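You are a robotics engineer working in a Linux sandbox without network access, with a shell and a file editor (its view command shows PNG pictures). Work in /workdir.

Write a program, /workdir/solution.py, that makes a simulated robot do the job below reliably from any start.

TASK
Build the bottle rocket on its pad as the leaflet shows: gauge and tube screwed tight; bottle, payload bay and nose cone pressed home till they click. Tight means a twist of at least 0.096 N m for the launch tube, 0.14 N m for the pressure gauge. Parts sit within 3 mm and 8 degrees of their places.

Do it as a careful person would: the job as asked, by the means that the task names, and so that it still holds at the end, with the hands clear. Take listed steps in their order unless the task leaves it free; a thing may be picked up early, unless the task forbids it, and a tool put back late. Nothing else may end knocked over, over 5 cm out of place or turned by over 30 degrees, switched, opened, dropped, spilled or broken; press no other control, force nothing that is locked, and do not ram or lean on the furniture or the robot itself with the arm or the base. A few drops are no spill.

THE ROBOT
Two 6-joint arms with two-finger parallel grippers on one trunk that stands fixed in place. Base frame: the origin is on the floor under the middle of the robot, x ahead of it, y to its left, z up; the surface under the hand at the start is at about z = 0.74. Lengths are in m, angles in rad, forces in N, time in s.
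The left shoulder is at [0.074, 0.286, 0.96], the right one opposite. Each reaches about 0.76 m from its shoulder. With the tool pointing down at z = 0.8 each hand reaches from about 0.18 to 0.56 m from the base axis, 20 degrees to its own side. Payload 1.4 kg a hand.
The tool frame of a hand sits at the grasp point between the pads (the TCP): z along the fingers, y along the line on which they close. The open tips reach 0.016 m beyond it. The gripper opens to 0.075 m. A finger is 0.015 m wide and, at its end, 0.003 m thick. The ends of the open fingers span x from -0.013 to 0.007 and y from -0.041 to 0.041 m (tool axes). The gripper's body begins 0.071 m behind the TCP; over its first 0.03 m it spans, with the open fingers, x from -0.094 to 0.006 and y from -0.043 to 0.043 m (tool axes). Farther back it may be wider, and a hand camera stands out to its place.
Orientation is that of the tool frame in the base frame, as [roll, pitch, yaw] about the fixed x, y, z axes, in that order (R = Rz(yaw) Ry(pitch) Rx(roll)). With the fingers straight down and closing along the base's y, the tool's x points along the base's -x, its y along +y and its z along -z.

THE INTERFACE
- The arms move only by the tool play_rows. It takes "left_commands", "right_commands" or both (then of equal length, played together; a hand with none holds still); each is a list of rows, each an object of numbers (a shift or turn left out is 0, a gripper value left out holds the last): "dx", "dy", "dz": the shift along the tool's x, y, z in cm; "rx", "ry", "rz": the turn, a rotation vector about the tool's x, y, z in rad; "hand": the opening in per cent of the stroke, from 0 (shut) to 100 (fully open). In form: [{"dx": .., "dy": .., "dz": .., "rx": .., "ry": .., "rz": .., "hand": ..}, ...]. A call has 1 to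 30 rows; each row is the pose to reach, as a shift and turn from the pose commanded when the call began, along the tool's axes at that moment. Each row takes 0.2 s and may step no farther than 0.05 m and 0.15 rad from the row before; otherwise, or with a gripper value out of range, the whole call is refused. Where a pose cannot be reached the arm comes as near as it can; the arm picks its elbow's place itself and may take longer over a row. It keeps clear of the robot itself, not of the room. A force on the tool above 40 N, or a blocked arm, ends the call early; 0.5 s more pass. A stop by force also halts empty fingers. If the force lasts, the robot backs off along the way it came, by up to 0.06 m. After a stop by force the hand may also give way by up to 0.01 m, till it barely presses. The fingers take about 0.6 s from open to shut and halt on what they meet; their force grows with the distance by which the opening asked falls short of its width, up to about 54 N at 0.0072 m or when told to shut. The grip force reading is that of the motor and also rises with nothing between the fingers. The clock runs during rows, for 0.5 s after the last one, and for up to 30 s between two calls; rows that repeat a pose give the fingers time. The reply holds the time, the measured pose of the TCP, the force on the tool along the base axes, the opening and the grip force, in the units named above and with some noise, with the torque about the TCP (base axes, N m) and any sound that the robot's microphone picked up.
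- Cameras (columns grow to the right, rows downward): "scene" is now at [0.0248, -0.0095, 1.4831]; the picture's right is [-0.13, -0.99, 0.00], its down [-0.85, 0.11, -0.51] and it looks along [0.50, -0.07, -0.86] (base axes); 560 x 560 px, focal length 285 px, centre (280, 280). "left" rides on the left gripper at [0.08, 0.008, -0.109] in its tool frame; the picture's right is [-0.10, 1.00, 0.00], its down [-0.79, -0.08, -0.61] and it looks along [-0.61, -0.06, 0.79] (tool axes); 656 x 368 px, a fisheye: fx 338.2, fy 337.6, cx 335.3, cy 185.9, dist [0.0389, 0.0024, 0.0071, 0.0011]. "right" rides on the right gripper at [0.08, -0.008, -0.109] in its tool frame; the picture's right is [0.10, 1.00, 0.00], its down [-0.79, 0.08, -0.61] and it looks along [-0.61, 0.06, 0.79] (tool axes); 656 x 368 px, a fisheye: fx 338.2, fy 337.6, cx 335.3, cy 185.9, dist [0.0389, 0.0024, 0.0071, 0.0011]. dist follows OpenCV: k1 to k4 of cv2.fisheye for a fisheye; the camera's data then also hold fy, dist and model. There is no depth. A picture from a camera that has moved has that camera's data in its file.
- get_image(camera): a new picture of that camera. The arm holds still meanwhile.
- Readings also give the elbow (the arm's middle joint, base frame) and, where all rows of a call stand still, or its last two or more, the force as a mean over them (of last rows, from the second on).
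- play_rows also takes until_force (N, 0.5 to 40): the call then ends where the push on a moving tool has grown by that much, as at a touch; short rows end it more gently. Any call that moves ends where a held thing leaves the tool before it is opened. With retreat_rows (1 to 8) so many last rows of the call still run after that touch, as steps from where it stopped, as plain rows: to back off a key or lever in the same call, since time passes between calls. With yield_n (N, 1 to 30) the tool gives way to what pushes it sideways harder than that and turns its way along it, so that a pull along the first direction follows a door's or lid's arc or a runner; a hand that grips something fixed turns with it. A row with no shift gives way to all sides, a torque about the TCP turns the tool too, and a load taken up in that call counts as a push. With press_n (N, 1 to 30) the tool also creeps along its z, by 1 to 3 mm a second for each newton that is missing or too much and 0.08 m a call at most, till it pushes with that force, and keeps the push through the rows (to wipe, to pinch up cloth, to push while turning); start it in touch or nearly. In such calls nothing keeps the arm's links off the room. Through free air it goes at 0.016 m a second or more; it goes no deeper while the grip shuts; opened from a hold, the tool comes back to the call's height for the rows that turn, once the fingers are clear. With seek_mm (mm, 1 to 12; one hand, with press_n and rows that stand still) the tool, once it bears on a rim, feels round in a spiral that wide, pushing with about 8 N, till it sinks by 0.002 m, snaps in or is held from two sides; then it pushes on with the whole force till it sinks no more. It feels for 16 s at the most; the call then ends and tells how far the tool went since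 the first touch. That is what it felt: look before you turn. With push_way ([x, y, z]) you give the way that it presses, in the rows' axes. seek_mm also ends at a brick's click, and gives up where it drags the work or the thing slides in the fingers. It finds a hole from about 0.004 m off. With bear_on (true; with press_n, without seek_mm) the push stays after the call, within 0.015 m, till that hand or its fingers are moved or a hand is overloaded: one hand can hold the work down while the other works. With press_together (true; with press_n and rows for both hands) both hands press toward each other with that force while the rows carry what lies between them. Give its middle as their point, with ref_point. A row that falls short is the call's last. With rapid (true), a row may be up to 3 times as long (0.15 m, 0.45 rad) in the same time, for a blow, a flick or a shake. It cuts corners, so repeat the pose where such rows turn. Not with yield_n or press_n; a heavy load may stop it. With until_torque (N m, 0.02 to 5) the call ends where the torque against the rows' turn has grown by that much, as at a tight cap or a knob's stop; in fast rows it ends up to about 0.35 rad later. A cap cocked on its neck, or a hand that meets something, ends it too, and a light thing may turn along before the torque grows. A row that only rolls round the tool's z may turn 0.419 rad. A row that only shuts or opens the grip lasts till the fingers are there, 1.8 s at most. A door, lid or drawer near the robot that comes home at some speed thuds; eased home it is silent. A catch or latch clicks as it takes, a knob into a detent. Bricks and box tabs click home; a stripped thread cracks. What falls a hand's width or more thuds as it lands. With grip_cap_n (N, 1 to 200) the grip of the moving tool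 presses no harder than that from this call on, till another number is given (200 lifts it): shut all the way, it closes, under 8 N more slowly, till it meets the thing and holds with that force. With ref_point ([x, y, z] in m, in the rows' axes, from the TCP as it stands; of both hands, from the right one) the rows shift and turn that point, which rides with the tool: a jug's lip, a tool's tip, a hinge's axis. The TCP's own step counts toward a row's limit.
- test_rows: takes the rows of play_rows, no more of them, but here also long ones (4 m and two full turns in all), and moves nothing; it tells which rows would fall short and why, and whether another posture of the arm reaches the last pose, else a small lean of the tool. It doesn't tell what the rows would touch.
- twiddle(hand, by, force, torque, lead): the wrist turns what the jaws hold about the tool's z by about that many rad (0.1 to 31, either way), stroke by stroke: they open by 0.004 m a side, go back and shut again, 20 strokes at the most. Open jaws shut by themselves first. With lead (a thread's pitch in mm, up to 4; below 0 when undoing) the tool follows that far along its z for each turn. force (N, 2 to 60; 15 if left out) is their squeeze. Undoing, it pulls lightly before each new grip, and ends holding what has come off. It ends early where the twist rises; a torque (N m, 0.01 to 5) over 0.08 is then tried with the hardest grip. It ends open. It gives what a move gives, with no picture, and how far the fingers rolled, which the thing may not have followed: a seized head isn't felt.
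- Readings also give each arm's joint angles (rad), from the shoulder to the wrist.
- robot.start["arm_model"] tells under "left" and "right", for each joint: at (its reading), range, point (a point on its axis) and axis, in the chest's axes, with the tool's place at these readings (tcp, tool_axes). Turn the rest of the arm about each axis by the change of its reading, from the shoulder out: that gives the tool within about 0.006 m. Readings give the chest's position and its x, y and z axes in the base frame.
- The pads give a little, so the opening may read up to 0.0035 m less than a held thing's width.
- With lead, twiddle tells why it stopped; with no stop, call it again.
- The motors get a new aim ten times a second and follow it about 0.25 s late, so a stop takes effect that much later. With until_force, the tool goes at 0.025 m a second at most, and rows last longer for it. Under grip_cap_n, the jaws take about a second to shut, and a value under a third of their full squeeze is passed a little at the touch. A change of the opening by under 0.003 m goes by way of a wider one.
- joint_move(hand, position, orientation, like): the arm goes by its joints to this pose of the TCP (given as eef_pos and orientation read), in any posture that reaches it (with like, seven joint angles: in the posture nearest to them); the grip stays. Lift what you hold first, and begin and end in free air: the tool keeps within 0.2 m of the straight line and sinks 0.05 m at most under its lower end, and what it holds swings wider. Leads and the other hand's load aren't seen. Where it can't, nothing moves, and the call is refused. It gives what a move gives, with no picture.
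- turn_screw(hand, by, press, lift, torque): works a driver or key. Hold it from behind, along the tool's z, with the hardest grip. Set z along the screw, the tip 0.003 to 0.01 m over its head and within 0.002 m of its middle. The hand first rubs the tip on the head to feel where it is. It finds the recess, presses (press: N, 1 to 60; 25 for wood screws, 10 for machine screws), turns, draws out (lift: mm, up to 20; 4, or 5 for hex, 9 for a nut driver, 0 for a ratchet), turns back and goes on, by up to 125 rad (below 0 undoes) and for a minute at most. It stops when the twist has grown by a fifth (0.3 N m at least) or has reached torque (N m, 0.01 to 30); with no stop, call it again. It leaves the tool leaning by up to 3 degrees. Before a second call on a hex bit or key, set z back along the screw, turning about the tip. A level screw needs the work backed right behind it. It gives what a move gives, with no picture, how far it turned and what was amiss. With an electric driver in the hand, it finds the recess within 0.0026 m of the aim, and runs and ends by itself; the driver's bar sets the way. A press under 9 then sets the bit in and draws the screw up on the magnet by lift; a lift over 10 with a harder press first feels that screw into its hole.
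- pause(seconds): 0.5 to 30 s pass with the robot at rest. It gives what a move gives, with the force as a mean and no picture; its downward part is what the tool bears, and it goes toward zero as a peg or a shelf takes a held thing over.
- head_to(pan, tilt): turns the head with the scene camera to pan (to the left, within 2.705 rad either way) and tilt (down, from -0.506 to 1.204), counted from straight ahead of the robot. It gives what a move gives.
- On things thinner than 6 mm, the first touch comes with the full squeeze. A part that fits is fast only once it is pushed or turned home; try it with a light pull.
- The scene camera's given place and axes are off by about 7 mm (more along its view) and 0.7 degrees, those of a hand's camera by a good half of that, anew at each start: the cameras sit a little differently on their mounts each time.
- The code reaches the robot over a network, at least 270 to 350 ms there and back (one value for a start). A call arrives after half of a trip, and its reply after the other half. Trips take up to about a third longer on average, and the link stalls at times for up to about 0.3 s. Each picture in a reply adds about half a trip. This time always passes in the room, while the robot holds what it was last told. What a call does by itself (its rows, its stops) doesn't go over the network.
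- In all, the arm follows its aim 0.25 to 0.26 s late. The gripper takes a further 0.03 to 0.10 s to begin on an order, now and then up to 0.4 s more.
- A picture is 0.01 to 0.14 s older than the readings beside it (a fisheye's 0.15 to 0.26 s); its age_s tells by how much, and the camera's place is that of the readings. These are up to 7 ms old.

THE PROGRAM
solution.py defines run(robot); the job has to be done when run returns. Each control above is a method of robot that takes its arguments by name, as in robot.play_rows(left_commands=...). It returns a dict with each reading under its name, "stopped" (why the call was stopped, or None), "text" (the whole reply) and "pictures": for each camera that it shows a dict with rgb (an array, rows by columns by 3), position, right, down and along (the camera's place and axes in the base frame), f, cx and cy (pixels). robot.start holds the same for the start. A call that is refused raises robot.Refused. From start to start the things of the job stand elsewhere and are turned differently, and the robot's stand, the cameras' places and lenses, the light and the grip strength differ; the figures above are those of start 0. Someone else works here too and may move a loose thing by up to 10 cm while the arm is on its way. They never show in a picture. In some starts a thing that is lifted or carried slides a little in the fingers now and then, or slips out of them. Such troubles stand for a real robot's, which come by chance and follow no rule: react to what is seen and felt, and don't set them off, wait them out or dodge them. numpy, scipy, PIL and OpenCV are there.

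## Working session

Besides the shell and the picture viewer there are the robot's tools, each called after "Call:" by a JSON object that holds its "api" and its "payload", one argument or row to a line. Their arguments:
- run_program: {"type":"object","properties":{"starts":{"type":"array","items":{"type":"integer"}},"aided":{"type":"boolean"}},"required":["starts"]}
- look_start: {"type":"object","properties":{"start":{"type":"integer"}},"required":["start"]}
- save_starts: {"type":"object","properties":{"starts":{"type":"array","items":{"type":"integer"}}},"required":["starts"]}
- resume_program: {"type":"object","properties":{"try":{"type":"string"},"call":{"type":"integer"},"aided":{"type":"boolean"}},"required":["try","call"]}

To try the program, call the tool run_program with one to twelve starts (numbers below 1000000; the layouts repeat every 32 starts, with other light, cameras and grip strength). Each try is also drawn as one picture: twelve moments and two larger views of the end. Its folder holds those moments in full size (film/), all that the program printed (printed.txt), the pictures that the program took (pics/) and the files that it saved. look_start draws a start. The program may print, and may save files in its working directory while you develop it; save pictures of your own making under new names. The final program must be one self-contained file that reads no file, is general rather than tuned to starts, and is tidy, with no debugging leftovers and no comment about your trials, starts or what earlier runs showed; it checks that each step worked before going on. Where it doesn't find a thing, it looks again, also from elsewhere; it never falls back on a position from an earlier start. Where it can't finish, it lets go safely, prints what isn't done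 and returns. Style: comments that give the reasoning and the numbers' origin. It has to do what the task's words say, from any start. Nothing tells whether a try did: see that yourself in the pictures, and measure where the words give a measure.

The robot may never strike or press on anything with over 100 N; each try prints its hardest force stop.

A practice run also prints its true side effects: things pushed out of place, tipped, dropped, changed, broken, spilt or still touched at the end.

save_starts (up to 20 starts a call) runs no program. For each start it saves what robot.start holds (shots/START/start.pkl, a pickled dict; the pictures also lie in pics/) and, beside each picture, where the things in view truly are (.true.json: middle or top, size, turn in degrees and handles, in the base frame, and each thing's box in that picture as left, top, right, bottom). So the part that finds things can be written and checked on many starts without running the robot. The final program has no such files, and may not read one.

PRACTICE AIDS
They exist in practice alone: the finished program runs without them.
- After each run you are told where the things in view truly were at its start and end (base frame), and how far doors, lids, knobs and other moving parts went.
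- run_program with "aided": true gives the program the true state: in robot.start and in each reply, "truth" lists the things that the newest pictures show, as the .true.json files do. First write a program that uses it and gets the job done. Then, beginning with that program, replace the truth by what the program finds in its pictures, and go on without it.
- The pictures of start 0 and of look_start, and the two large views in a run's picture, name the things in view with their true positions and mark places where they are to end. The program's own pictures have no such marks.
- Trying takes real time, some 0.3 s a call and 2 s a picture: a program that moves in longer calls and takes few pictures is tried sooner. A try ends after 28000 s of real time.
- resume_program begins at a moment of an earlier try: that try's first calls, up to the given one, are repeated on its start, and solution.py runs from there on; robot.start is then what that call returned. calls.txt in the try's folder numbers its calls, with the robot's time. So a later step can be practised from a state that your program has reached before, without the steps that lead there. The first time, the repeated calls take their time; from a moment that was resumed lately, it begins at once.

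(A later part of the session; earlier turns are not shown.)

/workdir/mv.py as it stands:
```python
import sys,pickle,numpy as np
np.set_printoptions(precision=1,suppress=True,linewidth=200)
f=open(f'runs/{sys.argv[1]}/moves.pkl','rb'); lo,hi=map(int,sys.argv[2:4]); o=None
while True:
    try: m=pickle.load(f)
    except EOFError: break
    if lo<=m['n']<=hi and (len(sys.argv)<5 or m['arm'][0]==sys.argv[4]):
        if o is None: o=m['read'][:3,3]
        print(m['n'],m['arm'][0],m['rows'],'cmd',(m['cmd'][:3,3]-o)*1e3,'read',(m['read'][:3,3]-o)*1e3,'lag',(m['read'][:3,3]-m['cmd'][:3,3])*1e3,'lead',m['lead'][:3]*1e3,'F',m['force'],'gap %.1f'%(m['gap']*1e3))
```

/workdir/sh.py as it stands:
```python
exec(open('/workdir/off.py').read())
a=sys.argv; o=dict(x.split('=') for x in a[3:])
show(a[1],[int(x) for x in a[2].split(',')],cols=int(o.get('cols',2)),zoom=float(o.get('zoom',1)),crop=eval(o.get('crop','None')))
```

```bash
cd /workdir && export OMP_NUM_THREADS=1 OPENBLAS_NUM_THREADS=1; python3 mv.py 030_start2 249 297 l | cut -c1-150; python3 mv.py 030_start8 241 250 r | cut -c1-150; python3 sh.py 030_start2 248,257,301,308 cols=2
```

```text
249 l 1 cmd [ 0.7  0.2 -1.9] read [0. 0. 0.] lag [-0.7 -0.2  1.9] lead [ 2.4  0.1 -0.3] F [0.3 0.  0.4] gap 49.3
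250 l 1 cmd [-0.8  0.3 -3.4] read [ 0.  -0.3 -0.7] lag [ 0.8 -0.6  2.7] lead [ 0.9  0.2 -1.8] F [-1.4  1.1  0.4] gap 49.3
251 l 1 cmd [-2.3  0.6 -3.4] read [ 0.   0.  -0.7] lag [ 2.3 -0.6  2.7] lead [-0.6  0.5 -1.8] F [-1.1 -0.3  0.5] gap 49.3
252 l 1 cmd [-3.8  0.7 -3.4] read [ 0.   0.2 -0.5] lag [ 3.8 -0.5  2.9] lead [-2.1  0.6 -1.8] F [-0.1 -0.3 -0.8] gap 49.3
253 l 1 cmd [-5.2  0.5 -3.4] read [-0.2 -0.8 -0.6] lag [ 5.  -1.3  2.8] lead [-3.6  0.5 -1.8] F [0.5 0.1 1.4] gap 49.3
254 l 2 cmd [-8.1  0.7 -6. ] read [-0.3 -0.7 -0.8] lag [ 7.8 -1.4  5.2] lead [-3.6  0.5 -1.8] F [ 0.8 -1.3  2.4] gap 49.3
255 l 6 cmd [-8.1  0.7 -6. ] read [-0.5  0.3 -0.8] lag [ 7.6 -0.4  5.2] lead [-3.6  0.5 -1.8] F [ 0.6 -0.7  2.3] gap 31.9
256 l 4 cmd [-4.   0.9 33.2] read [-5.6  0.4 30.3] lag [-1.6 -0.5 -2.9] lead [-3.6  0.5 -1.8] F [-0.6  1.2 -2.8] gap 31.1
258 l 2 cmd [-4.   0.9 33.2] read [-5.6  0.6 30.1] lag [-1.6 -0.3 -3.1] lead [-3.6  0.5 -1.8] F [-0.4 -0.6 -1.2] gap 49.0
259 l 4 cmd [-28.7   1.4  63. ] read [-26.7   2.8  62.1] lag [ 2.   1.4 -0.9] lead [-3.6  0.5 -1.8] F [ 3.4 -1.5 -0.2] gap 49.0
260 l 11 cmd [-278.5  256.   246.4] read [-278.1  255.8  244.6] lag [ 0.4 -0.2 -1.8] lead [0. 0. 3.] F [ 0.4 -0.8 -2.1] gap 49.0
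262 l 17 cmd [-22.1 112.9 235.5] read [-22.4 114.1 236.9] lag [-0.3  1.2  1.4] lead [0. 0. 3.] F [4.5 1.7 2.2] gap 49.0
264 l 10 cmd [-82.5 -65.5 234.9] read [-83.2 -64.7 234.6] lag [-0.7  0.8 -0.3] lead [0. 0. 3.] F [-2.   1.8 -1.8] gap 49.0
266 l 6 cmd [-29.9  -0.1  35.1] read [-28.5  -1.4  36.5] lag [ 1.4 -1.3  1.4] lead [0. 0. 3.] F [-0.2 -1.2  0.9] gap 49.0
268 l 1 cmd [-29.8   1.5  35.5] read [-30.1   1.1  34.9] lag [-0.3 -0.4 -0.6] lead [0. 0. 3.] F [-3.3 -0.1  0.9] gap 49.0
269 l 2 cmd [-15.8   1.1  11.4] read [-18.4   0.7  12. ] lag [-2.6 -0.4  0.6] lead [0. 0. 3.] F [-2.9  0.3  2.3] gap 49.0
270 l 4 cmd [-7.3  1.1 -1.9] read [-9.5  1.1 -0.9] lag [-2.2  0.   1. ] lead [ 2.4  0.3 -0.1] F [-4.  -0.1  3.1] gap 49.0
272 l 1 cmd [-7.2  1.8 -2.3] read [-6.8  1.4 -0.9] lag [ 0.4 -0.4  1.4] lead [ 2.4  0.3 -0.1] F [-2.  -0.7  0.6] gap 49.0
273 l 1 cmd [-9.6  1.9 -3.4] read [-6.8  1.6 -1. ] lag [ 2.8 -0.3  2.4] lead [-0.1  0.4 -1.2] F [ 0.7 -0.4  3.4] gap 49.0
274 l 1 cmd [-12.1   1.7  -3.3] read [-7.   1.5 -0.6] lag [ 5.1 -0.2  2.7] lead [-2.5  0.2 -1.2] F [ 3.1 -0.3 -0.2] gap 49.0
275 l 1 cmd [-14.3   1.6  -3.3] read [-7.2  1.4 -0.8] lag [ 7.1 -0.2  2.5] lead [-4.8  0.2 -1.2] F [ 2.9 -1.2 -1.1] gap 49.0
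276 l 1 cmd [-16.4   1.7  -3.3] read [-8.1  1.  -0.7] lag [ 8.3 -0.7  2.6] lead [-6.9  0.2 -1.2] F [ 0.8  0.6 -0.3] gap 49.0
277 l 2 cmd [-19.3   1.8  -5.9] read [-8.9  1.5 -0.7] lag [10.4 -0.3  5.2] lead [-6.9  0.2 -1.2] F [ 3.2 -1.4 -1.2] gap 49.0
278 l 6 cmd [-19.3   1.8  -5.9] read [-10.2   1.2  -0.8] lag [ 9.1 -0.6  5.1] lead [-6.9  0.2 -1.2] F [ 1.1 -0.7  1.2] gap 31.6
279 l 4 cmd [-16.9   1.5  33.8] read [-19.5   1.9  30.3] lag [-2.6  0.4 -3.5] lead [-6.9  0.2 -1.2] F [-0.8  0.9 -0.4] gap 31.4
281 l 6 cmd [ -50.5 -134.7  144.3] read [ -49.9 -133.6  145.4] lag [0.6 1.1 1.1] lead [0. 0. 3.] F [ 1.  -0.2  0.3] gap 31.4
283 l 1 cmd [ -51.7 -136.1  138.5] read [ -52.5 -134.5  138.2] lag [-0.8  1.6 -0.3] lead [0. 0. 3.] F [-0.8  0.2 -0.8] gap 31.4
284 l 1 cmd [ -51.  -137.1  132.6] read [ -50.8 -136.   134.7] lag [0.2 1.1 2.1] lead [ 0.6 -1.   1.1] F [0.3 1.5 0.7] gap 31.4
288 l 1 cmd [ -51.  -137.1  127.2] read [ -51.7 -135.8  128.4] lag [-0.7  1.3  1.2] lead [ 0.1 -1.  -1.2] F [ 2.8 -1.9  0.1] gap 31.4
289 l 1 cmd [ -50.6 -137.3  126.9] read [ -51.6 -136.7  127.1] lag [-1.   0.6  0.2] lead [ 0.5 -1.2 -1.2] F [-1.   0.9  0.6] gap 31.4
292 l 1 cmd [ -50.1 -136.9  126.5] read [ -51.4 -136.2  126.9] lag [-1.3  0.7  0.4] lead [ 0.9 -0.8 -1.2] F [-1.1  0.4 -0.2] gap 31.4
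293 l 1 cmd [ -49.8 -137.   122.5] read [ -49.9 -135.9  123.9] lag [-0.1  1.1  1.4] lead [ 1.2 -0.8 -1.2] F [-4.2  0.6 -0.8] gap 31.4
294 l 1 cmd [ -49.8 -137.   118.6] read [ -49.8 -136.9  121.3] lag [-0.   0.1  2.7] lead [ 1.2 -0.8 -1.2] F [0.8 0.5 1.7] gap 31.4
295 l 1 cmd [ -49.8 -137.   114.6] read [ -48.9 -136.6  119.9] lag [0.9 0.4 5.3] lead [ 1.2 -0.8 -1.2] F [-1.5  0.6  2.2] gap 32.2
296 l 1 cmd [ -49.8 -137.   110.6] read [ -48.7 -136.5  117.1] lag [1.1 0.5 6.5] lead [ 1.2 -0.8 -1.2] F [-1.2  0.2  5.7] gap 32.5
297 l 1 cmd [ -49.8 -137.   107.4] read [ -48.8 -136.9  116.7] lag [1.  0.1 9.3] lead [ 1.2 -0.8 -1.2] F [-1.6  1.6  5.2] gap 32.5
241 r 1 cmd [ 4.1 -4.8 -4.2] read [0. 0. 0.] lag [-4.1  4.8  4.2] lead [ 3.7 -2.  -3.1] F [-0.4  0.5  1.9] gap 49.2
242 r 1 cmd [ 4.5 -7.4 -5.2] read [ 0.  -0.7 -0.2] lag [-4.5  6.7  5. ] lead [ 4.  -4.5 -4.1] F [-4.1 -3.   3.6] gap 49.2
243 r 1 cmd [ 4.8 -9.1 -5.2] read [ 0.3 -1.5 -0.2] lag [-4.5  7.6  5. ] lead [ 4.4 -6.4 -4.1] F [-1.9 -0.8  1. ] gap 49.2
244 r 1 cmd [  4.9 -10.2  -5.2] read [ 0.4 -1.5  0. ] lag [-4.5  8.7  5.2] lead [ 4.5 -7.5 -4.1] F [-0.1  1.6  0.3] gap 49.2
245 r 1 cmd [  4.9 -11.3  -5.2] read [ 0.5 -1.7  0. ] lag [-4.4  9.6  5.2] lead [ 4.5 -8.6 -4.1] F [-0.9  0.8  1.1] gap 49.2
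246 r 2 cmd [  2.6 -14.  -10.3] read [ 0.4 -1.8 -0.4] lag [-2.2 12.2  9.9] lead [ 4.5 -8.6 -4.1] F [-1.8  0.6  2.2] gap 49.2
247 r 6 cmd [  2.6 -14.  -10.3] read [ 1.  -3.3 -0.3] lag [-1.6 10.7 10. ] lead [ 4.5 -8.6 -4.1] F [-1.   0.   2.4] gap 31.7
248 r 5 cmd [  5.6 -12.3  31.7] read [  1.  -11.6  27. ] lag [-4.6  0.7 -4.7] lead [ 4.5 -8.6 -4.1] F [-0.4  0.7 -0.7] gap 31.7
250 r 7 cmd [  16.1 -187.6  142.1] read [  15.  -187.2  143. ] lag [-1.1  0.4  0.9] lead [0. 0. 3.] F [1.1 0.7 2. ] gap 31.2
```

View /workdir/v/a.png

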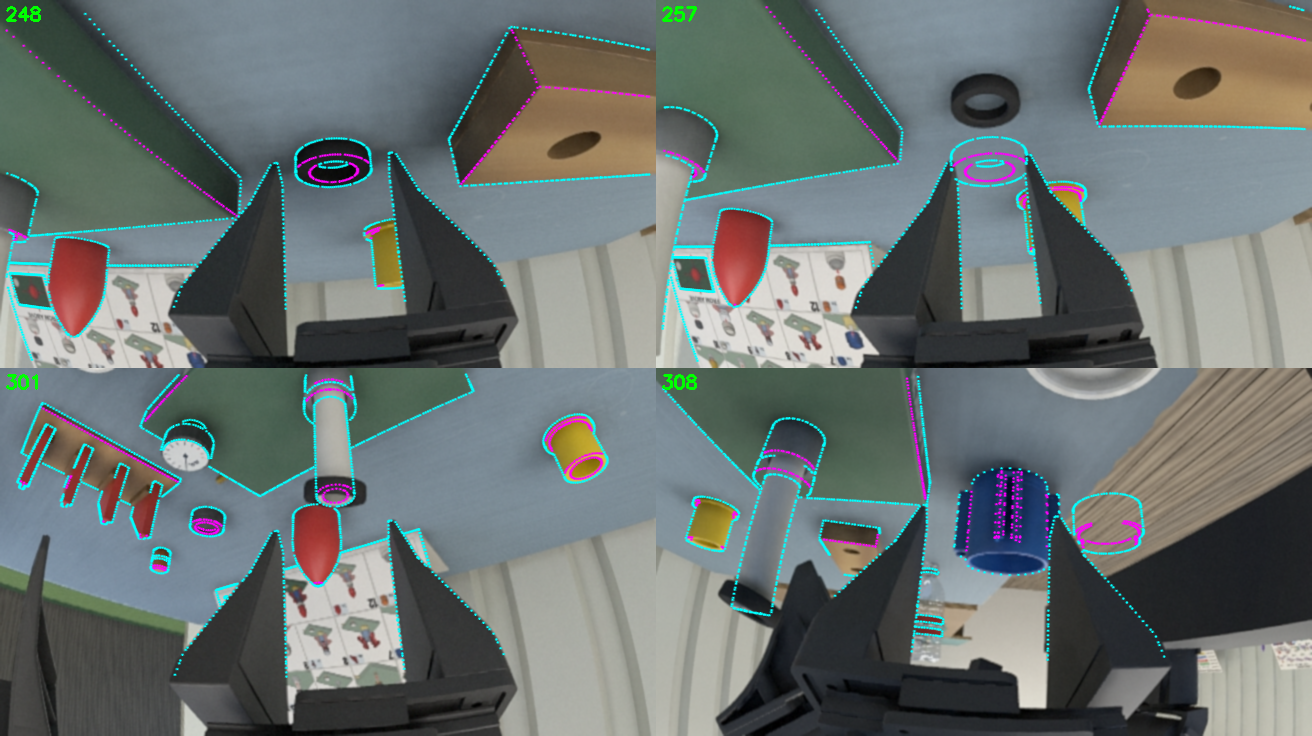

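```bash
cd /workdir && sed -n '/^\[197\]/,/^\[240\]/p' runs/030_start3/log.txt | grep -v "find leaflet" | cut -c1-170 | head -50; echo; sed -n '/=== bay/,/=== ballast/p' runs/030_start4/log.txt | head -32 | cut -c1-170; echo; sed -n '/=== bay/,$p' runs/030_start12/log.txt | grep -v "  to " | head -90 | cut -c1-170
```

```text
[197]   press h 6.2 off [-0.2 -1.6  0.  -0.   0.2 -0.1] F [-1.1 -1.5 -0.1] 
[197] === screw tube
[199] stroke -1.74 of -1.75 M [4. 1. 7.] F [-7.8 -8.2 -1.6] lag 7
[203] look r | tube 0.53 e[-0.3  2.3 -1.7] t0/0
[203] mark
[205] look r | tube 0.34 e[-0.5  2.5 -1.1] t0/0
[212] look r | tube 0.06 e[-0.5  2.5 -1. ] t0/0
[212] TROUBLE the tube is not where it was
[212] === tube
[212] === seek tube
[219]   find tube [(0.58, [0.51, -0.03]), (0.52, [0.51, -0.03]), (-0.07, [0.53, -0.01]), (-0.02, [0.53, -0.05]), (-0.26, [0.5, -0.02]), (0.48, [0.19, -0.05])] socket
[219] === screw tube
[221] look r | tube 0.41 e[-0.2  2.3 -0.6] t0/0
[227] look r | tube 0.09 e[-0.3  2.2 -0.4] t0/0
[227] TROUBLE the tube is not where it was
[227] === tube
[227] === seek tube
[234]   find tube [(0.58, [0.51, -0.03]), (0.52, [0.51, -0.03]), (-0.08, [0.53, -0.01]), (-0.17, [0.53, -0.06]), (-0.26, [0.5, -0.02]), (0.47, [0.19, -0.05])] socket
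[234] === screw tube
[236] look r | tube 0.38 e[-0.3  2.3 -0.5] t0/0
[241] look r | tube 0.10 e[-0.4  2.2 -0.1] t0/0
[245] gap 18.2
[246] stroke -2.10 of -2.09 M [ 26. -27.   5.] F [-6.7 -7.7  0.8] lag 3
[246] total 0.33
[249] look r | tube 0.11 e[-0.2  2.2 -2.2] t0/0
[249] height 2.1
[252] gap 18.2
[253] stroke -2.09 of -2.09 M [2. 0. 6.] F [-4.2 -4.3  0.2] lag 6
[253] total 0.67
[256] look r | tube 0.05 e[-0.2  2.2 -2.8] t0/0
[256] height 0.5
[261] gap 18.2
[262] stroke -2.08 of -2.09 M [-25.   1.  10.] F [-4.  -4.9  0.2] lag 15
[262] total 1.00
[265] look r | tube 0.07 e[-0.2  2.2 -2.4] t0/0
[265] height 0.0
[270] gap 18.2
[271] stroke -2.09 of -2.09 M [-3.  8.  5.] F [1.3 0.9 0.9] lag 3
[271] total 1.33
[274] look r | tube 0.09 e[-0.1  2.2 -1.4] t0/0
[274] height 0.0
[276] gap 18.2
[277] stroke -2.09 of -2.09 M [ -6. -10.   6.] F [-3.7 -4.2 -0.3] lag 6
[277] total 1.66
[280] look r | tube 0.09 e[-0.1  2.2 -0.4] t0/0
[280] height 0.0
[282] gap 18.2
[283]   >> stopped in row 3 (right hand): the torque grew by the amount asked; the commanded pose is now the measured one
[283] stroke -0.22 of -2.09 M [ 10.   1. -12.] F [-2.7 -0.3 -0.8] lag 0
[284]   step -0.269 -0.249 M [-21. -17.  14.] F [-2.9 -1.5  4.8] lag 14

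[709] === bay
[709] leg 2.6 right tilt 30 goal
[712] look r | bay 0.03 e[-48.4 -29.1   0.4] t0/0
[712] TROUBLE the bay is not where it was
[712] === bay
[712] === seek bay
[718]   find bay [(0.73, [0.6, -0.19]), (0.66, [0.61, -0.16]), (0.69, [0.62, -0.18]), (0.42, [0.77, -0.67])] None
[718] leg 6.4 right tilt 90 goal
[720] look r | bay 0.67 e[-11.7   4.9  12.6] t98/0
[726] look r | bay 0.60 e[-11.6   4.9  12.5] t98/0
[731] gap 4.5
[733] TROUBLE the bay is not well between the fingers
[733] === bay
[733] === seek bay
[739]   find bay [(0.68, [0.62, -0.18]), (0.72, [0.63, -0.19]), (0.68, [0.61, -0.2]), (0.41, [0.81, -0.69]), (0.33, [0.77, -0.67])] None
[739] leg 8.3 right tilt 135 air
[741] look r | bay 0.23 e[-6.5  1.1  0.3] t180/0
[749] look r | bay 0.18 e[-6.2  1.1  0.3] t180/0
[749] TROUBLE the bay is not where it was
[749] === bay
[749] === seek bay
[755]   find bay [(0.65, [0.62, -0.24]), (0.68, [0.65, -0.22]), (0.64, [0.62, -0.23]), (0.39, [0.77, -0.67])] None
[755] leg 3.3 right tilt 30 goal
[757] look r | bay 0.52 e[-2.   1.   0.3] t0/0
[761] look r | bay 0.47 e[-2.   1.1  0.3] t0/0
[763] gap 58.0
[765] look r | bay 0.46 e[-3.1  3.1  1.3] t1/1
[765] leg 3.1 right tilt 29 goal
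[767] look r | bay 0.41 e[-5.6  1.8  0.5] t0/1 | bottle 0.83 e[-6.7  1.2 -0.1] t0/0
[769] helper worth 1.7 far 0.25
[771] look l | bay 0.32 e[-7.2  2.3  1.5] t0/1 | bottle 0.71 e[-6.7  1.1  0.1] t0/0
[772] look r | bay 0.43 e[-6.2  1.6  1.3] t1/1 | bottle 0.84 e[-6.7  1.1  0.1] t0/0

[1113] === bay
[1113] leg 2.8 right tilt 30 goal
[1116] look r | bay 0.33 e[ 8.  -3.1  0.3] t0/0
[1121] look r | bay 0.07 e[ 8.1 -3.   0.4] t0/0
[1121] TROUBLE the bay is not where it was
[1121] === bay
[1121] === seek bay
[1127]   find bay [(0.71, [0.36, -0.37]), (0.69, [0.35, -0.36]), (0.65, [0.38, -0.34]), (0.35, [0.74, -0.63])] None
[1127] leg 3.2 right tilt 50 goal
[1129] look r | bay 0.67 e[ 9.8  7.  13.3] t88/0
[1138] look r | bay 0.57 e[ 9.8  6.9 13.2] t88/0
[1144] gap 58.8
[1146] look r | bay 0.36 e[13.2 -1.2 13.3] t88/6
[1146] leg 2.5 right tilt 47 goal
[1148] look r | bay -0.24 e[  0.3 -14.6   3.1] t0/87 | bottle nan e[ 7.8 -2.2  0.1] t0/0
[1150] helper worth 1.9 far 0.25
[1152] look l | bay nan e[ -0.2 -13.6   1.9] t1/89 | bottle 0.72 e[ 7.3 -2.4  0.1] t1/2
[1153] look r | bay -0.20 e[ -0.2 -14.    1.9] t1/89 | bottle nan e[ 7.4 -2.2  0.4] t1/2
[1156] look l | bay nan e[ -0.1 -15.    1.4] t2/89 | bottle 0.62 e[ 6.4 -4.2 -0.6] t1/5
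[1157] look r | bay -0.17 e[ -0.2 -15.    1.2] t2/89 | bottle nan e[ 6.4 -4.2 -0.6] t1/5
[1163] aligned bay in 7 aside [0. 0. 0.] miss 9.4 h 34.6
[1168] look l | bay 0.09 e[ -0.7 -15.1   1.8] t1/89 | bottle 0.71 e[ 7.4 -3.1 -0.7] t1/2
[1169] look r | bay -0.15 e[ -1.2 -15.    2. ] t1/89 | bottle 0.72 e[ 7.4 -2.1  0.4] t1/2
[1172] look l | bay nan e[ -0.6 -16.1   1.9] t1/87 | bottle 0.59 e[ 6.4 -4.1 -0.6] t1/4
[1173] look r | bay -0.12 e[ -0.6 -16.1   1.8] t1/87 | bottle 0.55 e[ 6.4 -4.1 -0.6] t1/4
[1179] aligned bay in 7 aside [0. 0. 0.] miss 8.1 h 35.3
[1184] look l | bay 0.10 e[ -1.3 -15.    1.8] t2/86 | bottle 0.67 e[ 7.4 -3.1 -0.6] t1/3
[1185] look r | bay -0.15 e[ -1.3 -15.1   2. ] t2/86 | bottle 0.60 e[ 7.5 -3.  -0.6] t1/3
[1188] look l | bay 0.10 e[ -0.6 -16.1   1.1] t1/87 | bottle 0.56 e[ 6.4 -4.  -0.6] t1/5
[1189] look r | bay -0.13 e[ -0.9 -16.1   1.2] t1/87 | bottle 0.65 e[ 6.5 -4.  -0.6] t1/5
[1195] aligned bay in 7 aside [-0.8 -1.2  0. ] miss 7.5 h 35.5
[1200]   >> heard: thud
[1201] TROUBLE the bay is no longer between the fingers
[1201] === bay
[1201] === seek bay
[1208]   find bay [(-0.03, [0.36, 0.13]), (-0.12, [0.36, 0.13]), (0.74, [0.32, 0.07]), (0.4, [0.8, -0.64]), (0.27, [0.74, -0.63])] None
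[1208] leg 11.6 left tilt 75 goal
[1210] look l | bay 0.58 e[ 2.6 -2.8 11.2] t86/0
[1215] look l | bay 0.63 e[ 2.6 -2.9 11.1] t86/0
[1218] gap 0.0
[1220] TROUBLE the bay is not well between the fingers
[1220] === bay
[1220] === seek bay
[1228]   find bay [(0.04, [0.36, 0.13]), (-0.05, [0.36, 0.13]), (0.77, [0.32, 0.08]), (0.67, [0.33, 0.08]), (0.72, [0.33, 0.07]), (0.42, [0.78, -0.63])] None
[1228] leg 6.9 right tilt 45 goal
[1230] look r | bay 0.78 e[ 8.2 -0.7  0.3] t0/0
[1235] look r | bay 0.69 e[ 8.3 -0.7  0.3] t0/0
[1237] gap 58.8
[1239] look r | bay 0.78 e[ 8.6 -0.9  0.5] t0/1
[1239] leg 2.9 right tilt 45 goal
[1241] look r | bay 0.16 e[ 9.6 -1.8  1. ] t1/1 | bottle nan e[ 8.2 -0.3  0.3] t1/0
[1243] helper worth 2.3 far 0.25
[1245] look l | bay 0.51 e[ 7.9 -0.5  2. ] t1/1 | bottle 0.77 e[ 8.2 -0.3  0.4] t0/0
[1246] look r | bay 0.16 e[ 8.2 -1.2  1.8] t1/1 | bottle nan e[ 8.2 -0.3  0.4] t0/0
[1249] look l | bay 0.49 e[ 9.1 -1.3  0.9] t1/1 | bottle 0.90 e[ 8.2 -0.3  0.4] t0/0
[1250] look r | bay 0.13 e[ 9.1 -1.3  1. ] t1/1 | bottle 0.85 e[ 8.2 -0.3  0.4] t0/0
[1253] aligned bay in 4 aside [0. 0. 0.] miss 0.8 h 22.3
Traceback (most recent call last):
  File "solution.py", line 2627, in run
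    try: (STOP or Job.work)(job)
         ~~~~~~~~~~~~~~~~~~^^^^^
  File "solution.py", line 2284, in work
    self.persist(self.add, *step)
    ~~~~~~~~~~~~^^^^^^^^^^^^^^^^^
  File "solution.py", line 2293, in persist
    return task(*arguments)
  File "solution.py", line 2330, in add
    seat = self.bring(thing, goals)
  File "solution.py", line 2358, in bring
    self.lower(seat)
    ~~~~~~~~~~^^^^^^
  File "solution.py", line 2148, in lower
    if self.sink(seat):
       ~~~~~~~~~^^^^^^
  File "solution.py", line 2190, in sink
    self.creep(seat, step, 0.5 * (before > fit.mouth + 0.005))
    ~~~~~~~~~~^^^^^^^^^^^^^^^^^^^^^^^^^^^^^^^^^^^^^^^^^^^^^^^^
  File "solution.py", line 2164, in creep
    arm.line(seat.tool(seat.asked), 0.006)
    ~~~~~~~~^^^^^^^^^^^^^^^^^^^^^^^^^^^^^^
  File "solution.py", line 1447, in line
    if not self.follow(self.reach([T]), pace):
           ~~~~~~~~~~~^^^^^^^^^^^^^^^^^^^^^^^
  File "solution.py", line 1437, in follow
    return self.play(commands + commands[-1:] * hold, **options)
           ~~~~~~~~~^^^^^^^^^^^^^^^^^^^^^^^^^^^^^^^^^^^^^^^^^^^^
  File "solution.py", line 2604, in play
    r=_play(a,commands,**o)
  File "solution.py", line 1414, in play
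    reply = self.robot.play_rows(**{f'{self.name}_commands': rows}, **options)
```

```bash
cd /workdir && wc -l src/*.py dev.py && cat src/a_base.py src/b_shape.py src/c_parts.py
```

```text
   136 src/a_base.py
   164 src/b_shape.py
   121 src/c_parts.py
    71 src/d_arm_model.py
   177 src/e_world.py
   240 src/f_view.py
   302 src/g_sight.py
   149 src/h_space.py
   108 src/i_arm.py
   342 src/j_plan.py
   139 src/k_scout.py
   273 src/l_hands.py
   296 src/m_job.py
    87 dev.py
  2605 total
import contextlib
import dataclasses
import functools
import itertools
import math
import operator
from dataclasses import dataclass

import cv2
import numpy as np
from scipy.sparse.csgraph import dijkstra
from scipy.spatial import ConvexHull
from scipy.spatial.distance import cdist
from scipy.spatial.transform import Rotation

MM = 1e-3
DEG = math.pi / 180
TURN = 2 * math.pi
TABLE = 0.74
UP = np.array([0.0, 0.0, 1.0])


class Trouble(Exception):
    """A step did not go as planned; it may be tried again."""


# ---------------------------------------------------------------------------
# Rigid motions, as 4 x 4 matrices (most helpers take stacks of them too)
# ---------------------------------------------------------------------------

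def frame(p=(0, 0, 0), R=np.eye(3)):
    p = np.asarray(p, float)
    T = np.zeros(np.broadcast_shapes(p.shape[:-1], R.shape[:-2]) + (4, 4))
    T[..., :3, :3], T[..., :3, 3], T[..., 3, 3] = R, p, 1
    return T


def rot(w):
    """The rotation matrix of a rotation vector."""
    x, y, z = w
    a = math.sqrt(x * x + y * y + z * z) + 1e-12
    K = np.array([[0, -z, y], [z, 0, -x], [-y, x, 0]]) / a
    return np.eye(3) + math.sin(a) * K + (1 - math.cos(a)) * K @ K


def rot_about(k, a):
    i, j = (k + 1) % 3, (k + 2) % 3
    R = np.zeros(np.shape(a) + (3, 3))
    R[..., k, k] = 1
    R[..., i, i] = R[..., j, j] = np.cos(a)
    R[..., j, i] = np.sin(a)
    R[..., i, j] = -R[..., j, i]
    return R


rot_x, rot_y, rot_z = (functools.partial(rot_about, k) for k in range(3))


def rotvec(R):
    return Rotation.from_matrix(R[..., :3, :3]).as_rotvec()


def inv(T):
    R = T[..., :3, :3].swapaxes(-1, -2)
    return frame(-(R @ T[..., :3, 3:])[..., 0], R)


def carry(T, points):
    points = np.asarray(points, float)
    if points.ndim == 1:
        return T[..., :3, :3] @ points + T[..., :3, 3]
    return points @ T[..., :3, :3].swapaxes(-1, -2) + T[..., None, :3, 3]


def nudged(T, d):
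    """T shifted by d[:3] and turned about its own origin by d[3:], both in the outer axes."""
    return frame(T[..., :3, 3] + d[:3], rot(d[3:]) @ T[..., :3, :3])


def offset(A, B):
    """The d for which nudged(A, d) is B."""
    return np.r_[B[:3, 3] - A[:3, 3], rotvec(B[:3, :3] @ A[:3, :3].T)]


def shifted(T, d):
    return frame(T[..., :3, 3] + d, T[..., :3, :3])


def swung(T, centre, R):
    """T turned by R about a point."""
    return frame(centre - R @ centre, R) @ T


def norm(v):
    return np.sqrt((np.asarray(v) ** 2).sum(-1))


def unit(v):
    return v / (norm(v)[..., None] + 1e-12)


def wrap(a, period=TURN):
    return (a + period / 2) % period - period / 2


def heading(v):
    return np.arctan2(v[..., 1], v[..., 0])


def level(a):
    return np.stack([np.cos(a), np.sin(a), np.zeros_like(a)], -1)


def lean(T):
    return math.acos(np.clip(T[2, 2], -1, 1))


def onto(a, b):
    """The smallest rotation that takes the direction a to b."""
    axis = np.cross(a, b)
    return rot(unit(axis) * math.atan2(norm(axis), np.dot(a, b)))


def twists(axes, points):
    """Columns (shift of the world's origin, turn) of unit turns about the given lines."""
    return np.hstack([np.cross(points, axes), axes]).T


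def pose_twists(origin, axes=np.eye(3)):
    """The twists of three shifts along, and three turns about, the columns of axes."""
    return np.hstack([np.vstack([axes, np.zeros((3, 3))]), twists(axes.T, origin)])


def six(*values):
    """Three lengths in mm and three angles in degrees, in m and rad."""
    return np.array(values) * np.repeat([MM, DEG], 3)


# ---------------------------------------------------------------------------
# Shapes: turned profiles and convex blocks, with their edges and a ray caster
# ---------------------------------------------------------------------------

class Shape:
    """A solid in its own frame. Lengths are given in mm and kept in m."""

    def __init__(self):
        self.paint = []     # the colour of each face
        self.cones = []     # x, y, r0, z0, r1, z1, face
        self.blocks = []    # planes, faces
        self.marks = []     # points and tangents along the sharp edges
        self.corners = []
        self.bulk = []      # what to keep clear of: middle, half sizes, radius of rounding

    def _face(self, colour):
        self.paint.append(COLOURS.index(colour))
        return len(self.paint) - 1

    def turned(self, colour, profile, at=(0, 0), soft=()):
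        """Add a profile of (r, z) or (r, z, colour from here on), turned about an upright axis.

        The corners listed in soft, and those of under 25 degrees, show no edge."""
        x, y = np.array(at) * MM
        rz = np.array([p[:2] for p in profile], float) * MM
        way = unit(np.diff(rz, axis=0))
        for i, (r, z) in enumerate(rz):
            repaint = len(profile[i]) > 2
            colour = profile[i][2] if repaint else colour
            sharp = repaint or i in (0, len(way)) or way[i - 1] @ way[i] < 0.9
            if i < len(way):
                face = self._face(colour) if sharp else face
                self.cones.append([x, y, r, z, *rz[i + 1], face])
            a = np.linspace(0, TURN, 8 * math.ceil(r / (1.3 * MM)), endpoint=False)
            c, s = np.cos(a), np.sin(a)
            ring = np.c_[x + r * c, y + r * s, z + 0 * a, -s, c, 0 * a]
            self.corners.append(ring[::max(1, len(a) // 16), :3] if r else [[x, y, z]])
            if sharp and i not in soft:
                self.marks.append(ring)
        return self

    def block(self, colour, corners, place=None, edges=True):
        """Add the convex hull of some corners."""
        corners = np.array(corners, float) * MM
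        hull = ConvexHull(corners, qhull_options='Qt C-1e-5')
        planes, members = [], []
        for plane, triangle in zip(hull.equations, hull.simplices):
            same = [i for i, p in enumerate(planes) if p[:3] @ plane[:3] > 0.9995]
            if same:
                members[same[0]] |= set(triangle)
            else:
                planes.append(plane)
                members.append(set(triangle))
        planes = np.array(planes)
        if place is not None:
            corners = carry(place, corners)
            planes = planes @ inv(place)
        self.blocks.append((planes, np.array([self._face(colour) for _ in planes])))
        self.corners.append(corners)
        pairs = {tuple(sorted(a & b)) for a, b in itertools.combinations(members, 2)}
        for pair in sorted(p for p in pairs if len(p) == 2 and edges):
            a, b = corners[list(pair)]
            n = math.ceil(norm(b - a) / MM)
            along = (np.arange(n)[:, None] + 0.5) / n
            self.marks.append(np.hstack([a + along * (b - a), np.tile(unit(b - a), (n, 1))]))
        return self

    def box(self, colour, xs, ys, zs, **more):
        return self.block(colour, list(itertools.product(xs, ys, zs)), **more)

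    def solid(self, xs, ys, zs, r=0):
        """Add an upright box, widened all round by r, to what the arms keep clear of."""
        spans = np.array([xs, ys, zs], float) * MM
        self.bulk.append([*spans.mean(1), *np.ptp(spans, axis=1) / 2, r * MM])
        return self

    def post(self, r, z0, z1):
        return self.solid((0, 0), (0, 0), (z0, z1), r)

    def done(self):
        self.paint = np.array(self.paint)
        self.cones = np.array(self.cones).reshape(-1, 7)
        self.marks = np.vstack(self.marks + [np.zeros((0, 6))])
        self.corners = np.vstack(self.corners)
        self.bulk = np.array(self.bulk).reshape(-1, 7)
        self.low, self.high = self.corners.min(0), self.corners.max(0)
        self.centre = (self.low + self.high) / 2
        self.radius = norm(self.corners - self.centre).max() * 1.03
        skin = [np.zeros((0, 3))]       # points all round the bulk
        for *middle, hx, hy, hz, r in self.bulk:
            rim = r * level(np.arange(10) * TURN / 10) if r else np.array(
                [(a * hx, b * hy, 0) for a in (-1, 0, 1) for b in (-1, 1)])
            skin += [rim + middle + z * UP for z in np.linspace(-hz, hz, 2 + int(hz / 0.015))]
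        self.skin = np.vstack(skin)
        return self

    def distance(self, points):
        """From each point to the bulk; below 0 inside it."""
        bulk = self.bulk
        out = abs(points[:, None] - bulk[:, :3]) - bulk[:, 3:6]
        side = norm(np.maximum(out[..., :2], 0)) + np.minimum(out[..., :2].max(-1), 0) - bulk[:, 6]
        top = out[..., 2]
        return (np.hypot(np.maximum(side, 0), np.maximum(top, 0))
                + np.minimum(np.maximum(side, top), 0)).min(1)

    def edges(self, eye):
        """Points and tangents, about 1 mm apart, of all that may show as an edge from eye."""
        out = [self.marks]
        for x, y, r0, z0, r1, z1, _ in self.cones:
            if abs(z1 - z0) < 1.1 * MM:
                continue
            # A cone's outline is the pair of its lines whose tangent plane holds the eye.
            reach = r0 + (r1 - r0) / (z1 - z0) * (eye[2] - z0)
            away = math.hypot(eye[0] - x, eye[1] - y)
            if abs(reach) >= away:
                continue
            n = math.ceil(math.hypot(r1 - r0, z1 - z0) / MM)
            along = (np.arange(n)[:, None] + 0.5) / n
            for sign in (-1, 1):
                way = level(heading(eye[:2] - [x, y]) + sign * math.acos(reach / away))
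                a, b = r0 * way + [x, y, z0], r1 * way + [x, y, z1]
                out.append(np.hstack([a + along * (b - a), np.tile(unit(b - a), (n, 1))]))
        return np.vstack(out)

    def cast(self, eye, rays, R):
        """Which unit rays may meet this shape, how far along they do, and on which face.

        eye is in the shape's frame, the rays are in axes in which the shape is turned by R."""
        to = self.centre - eye
        gap = to @ to - self.radius ** 2
        near = np.flatnonzero(rays @ (R @ to) > (math.sqrt(gap) if gap > 0 else -9))
        if not len(near):
            return near, np.zeros(0), near
        d = rays[near] @ R
        hits, faces = [], []
        with np.errstate(divide='ignore', invalid='ignore'):
            if len(self.cones):
                x, y, r0, z0, r1, z1, ids = self.cones.T
                dx, dy, dz = d.T[:, :, None]
                ox, oy, oz = eye[0] - x, eye[1] - y, eye[2] - z0
                flat = z1 == z0
                k = (r1 - r0) / (z1 - z0)
                reach = r0 + k * oz
                a = dx * dx + dy * dy - (k * dz) ** 2
                b = ox * dx + oy * dy - reach * k * dz
                root = np.sqrt(b * b - a * (ox * ox + oy * oy - reach * reach))
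                for sign in (-1, 1):
                    t = np.where(flat, -oz / dz, (sign * root - b) / a)
                    share = np.where(flat, (np.hypot(ox + t * dx, oy + t * dy) - r0) / (r1 - r0),
                                     (oz + t * dz) / (z1 - z0))
                    hits.append(np.where((t > 0) & (share >= 0) & (share <= 1), t, np.inf))
                    faces.append(np.broadcast_to(ids.astype(int), t.shape))
            for planes, ids in self.blocks:
                slope = d @ planes[:, :3].T
                t = -(planes[:, :3] @ eye + planes[:, 3]) / slope
                enter = np.where(slope < 0, t, -np.inf)
                first, last = enter.max(1), np.where(slope >= 0, t, np.inf).min(1)
                hits.append(np.where((first < last) & (first > 0), first, np.inf)[:, None])
                faces.append(ids[enter.argmax(1)][:, None])
        hits, faces = np.hstack(hits), np.hstack(faces)
        best = np.arange(len(near)), hits.argmin(1)
        return near, hits[best], faces[best]


# ---------------------------------------------------------------------------
# The things on the table and the robot's own body, as measured from pictures
# ---------------------------------------------------------------------------

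# Each part's frame has its origin in the middle of its foot (a fin's: under the back of its
# T-shaped root, x toward the tip). The colour 'any' stands for what is clear or has no one colour.
COLOURS = ['table', 'green', 'red', 'yellow', 'blue', 'orange', 'wood', 'white', 'grey', 'lead',
           'black', 'brass', 'paper', 'hand', 'any']
ANY = COLOURS.index('any')
PAD_TOP = 22 * MM
SOCKET_PLACE, STUD_PLACE = (-0.028, -0.001, PAD_TOP), (0.0835, -0.0365, PAD_TOP)
RACK_SLOTS = [frame([-0.0255, y, 0.006]) for y in (-0.063, -0.021, 0.021, 0.063)]
STAND_HOLE = frame([-0.05, 0, 0.006])
RAILS = [frame(0.0305 * level(k * TURN / 4) + 0.0115 * UP, rot_z(k * TURN / 4)) for k in range(4)]


def ring(colour, inner, outer, height):
    profile = [(inner, 0), (outer, 0), (outer, height), (inner, height), (inner, 0)]
    return Shape().turned(colour, profile, soft=[4]).post(outer, 0, height)


def can_shape():
    can = Shape().turned('blue', [(19.4, 0), (29.7, 0), (29.7, 63), (27.8, 63), (27.8, 12),
                                  (19.4, 2), (19.4, 0)], soft=[4, 5])
    for k, s in itertools.product(range(4), (-1, 1)):
        place = frame(R=rot_z(k * TURN / 4))
        can.box('blue', (28.5, 38), (s * 5.6, s * 8), (8, 55.8), place=place)
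        can.box('blue', (35.1, 37.99), (s * 2.65, s * 6), (8.01, 55.79), place=place)
    return can.post(30, 0, 63).solid((-38, 38), (-8, 8), (8, 56)).solid((-8, 8), (-38, 38), (8, 56))


def fin_shape():
    blade = [(3, 0), (55.1, 0), (55.1, 21.2), (11.9, 64), (3, 64)]
    # The root counts as 5 mm longer than it is, so that fingers on the blade keep well off it.
    fin = Shape().box('red', (0, 4.1), (-5, 5), (0, 64)).solid((0, 9), (-5, 5), (0, 64))
    for x, z in (55, 26), (45, 37), (34, 48), (23, 58), (13, 64):
        fin.solid((0, x), (-2, 2), (0, z))
    return fin.block('red', [(x, y, z) for x, z in blade for y in (-2, 2)])


def rack_shape():
    rack = Shape().box('wood', (-42, 42), (-80.5, 80.5), (0, 5.5))
    for slot, s in itertools.product(RACK_SLOTS, (-1, 1)):
        rack.box('wood', (9, 51), (s * 2.5, s * 7), (-1, 9), place=slot, edges=False)
    return rack.solid((-42, 42), (-81, 81), (0, 6)).solid((-17, 26), (-70, 70), (0, 15))


def leaflet_shape():
    """A card that leans back on a folded foot; x runs along it, y away from its reader."""
    slope = frame(R=rot_x(-0.5))
    sheet = (Shape().box('paper', (-210, 210), (0, 2), (0, 302), place=slope)
             .box('green', (94, 191), (-0.2, 1), (18, 75), place=slope))
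    for z in range(0, 260, 20):
        sheet.solid((-215, 215), (0.54 * z - 3, 190), (z, z + 20))
    return sheet


SHAPES = {name: shape.done() for name, shape in dict(
    pad=Shape().box('green', (-113, 113), (-70, 70), (0, 20.5))
    .solid((-113, 113), (-70, 70), (0, 22)).solid((113, 133), (-30, 30), (0, 16)),
    socket=Shape().turned('grey', [(16.1, -1), (16.1, 20), (11.7, 20), (10.2, 18), (10.2, 2),
                                   (0, 2)], soft=[4]).post(16, 0, 20),
    stud=Shape().turned('brass', [(5, -1), (5, 9), (4, 10), (0, 10)], soft=[1]).post(6, 0, 12),
    rack=rack_shape(),
    stand=Shape().box('wood', (-85.5, 85.5), (-32, 32), (0, 22))
    .solid((-86, 86), (-32, 32), (0, 22)),
    leaflet=leaflet_shape(),
    rocket=Shape().turned('any', [(0, 0), (30, 0), (30, 180), (0, 180)]).post(30, 0, 180).post(80, 50, 100),
    gauge=Shape().turned('brass', [(0, 0), (11.5, 0), (11.5, 13.2, 'black'), (19.7, 13.2),
                                   (19.7, 28), (18, 28, 'white'), (0, 28)])
    .post(12, 0, 13).post(20, 13, 28),
    tube=ring('white', 6.5, 10, 95),
    seal=ring('black', 10.5, 16.5, 7.4),
    collar=Shape().turned('yellow', [(17.3, 0), (29.1, 0), (29.1, 4.4), (23.9, 4.4), (23.9, 46),
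                                     (17.3, 46), (17.3, 0)], soft=[6]).post(29, 0, 5).post(24, 0, 46),
    can=can_shape(),
    fin=fin_shape(),
    bottle=Shape().turned('any', [(13, 0), (13, 9.6, 'red'), (13, 15.3, 'any'), (15, 18), (13, 22),
                                  (25, 60), (26, 78.3, 'red'), (26, 87.3, 'any'), (26, 94.8, 'red'),
                                  (26, 103.8, 'any'), (25.5, 132), (18, 139), (0, 139)])
    .post(16, 0, 40).post(26, 40, 139),
    bay=Shape().turned('white', [(0, 0), (30.2, 0), (30.2, 24), (26.2, 24), (26.2, 32.6),
                                 (23.3, 32.6), (23.3, 24), (0, 24)]).post(30, 0, 24).post(26, 0, 33),
    ballast=Shape().turned('lead', [(0, 0), (21.25, 0), (21.25, 18), (14.5, 18), (14.5, 12.9),
                                    (0, 12.9)]).post(21.3, 0, 18),
    chute=Shape().turned('orange', [(0, 0), (10.7, 0), (13.6, 2.9), (13.6, 14.9, 'white'),
                                    (13.6, 19.5, 'orange'), (13.6, 31.1), (10.7, 34), (0, 34)])
    .post(14, 0, 34),
    nose=Shape().turned('red', [(0, 0), (29.1, 0), (29.2, 20), (29.6, 35), (28.3, 50), (24.5, 62),
                                (17.7, 75), (11, 84), (5.7, 90.5), (0, 93)])
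    .post(29.6, 0, 56).post(24, 0, 72).post(15, 0, 87).post(6, 0, 93),
).items()}

# A finger's cross-sections from the tip back: z, x of its front and back, y of its inner and
# outer face at the front, y of its outer face at the back; y counts from where the pads meet.
FINGER = np.array([(15.0, 6.6, -5.7, 0.0, 2.65, 2.65),
                   (-12.1, 6.5, -28.4, 0.65, 7.6, 5.0),
                   (-50.5, 6.7, -64.7, 3.7, 23.3, 9.0),
                   (-60.0, 4.5, -80.0, 4.5, 25.2, 12.0)])


def finger_shape(side):
    finger = Shape()
    rings = [[(front, side * inner, z), (front, side * outer, z), (back, side * inner, z),
              (back, side * thin, z)] for z, front, back, inner, outer, thin in FINGER]
    for a, b in zip(rings, rings[1:]):
        finger.block('hand', a + b)
    return finger.done()


FINGERS = {side: finger_shape(side) for side in (-1, 1)}
# The gripper's body with its slides, its motor, and the camera on its stalk, in the tool's frame.
PALM = (Shape().box('any', (-94, 8), (-58, 58), (-101, -61))
        .box('any', (-80, -8), (-36, 36), (-200, -101))
        .box('any', (-10, 66), (-12, 12), (-135, -112)).done())
CAMERA_CASE = Shape().box('any', (62, 100), (-24, 24), (-132, -92)).done()
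TRUNK = (Shape().box('any', (-80, 160), (-435, 435), (795, 857))
         .solid((-80, 165), (-440, 440), (790, 862)).post(60, 857, 1500).done())
LINK = Shape().turned('any', [(0, -50), (56, -50), (56, 310), (0, 310)]).done()
```

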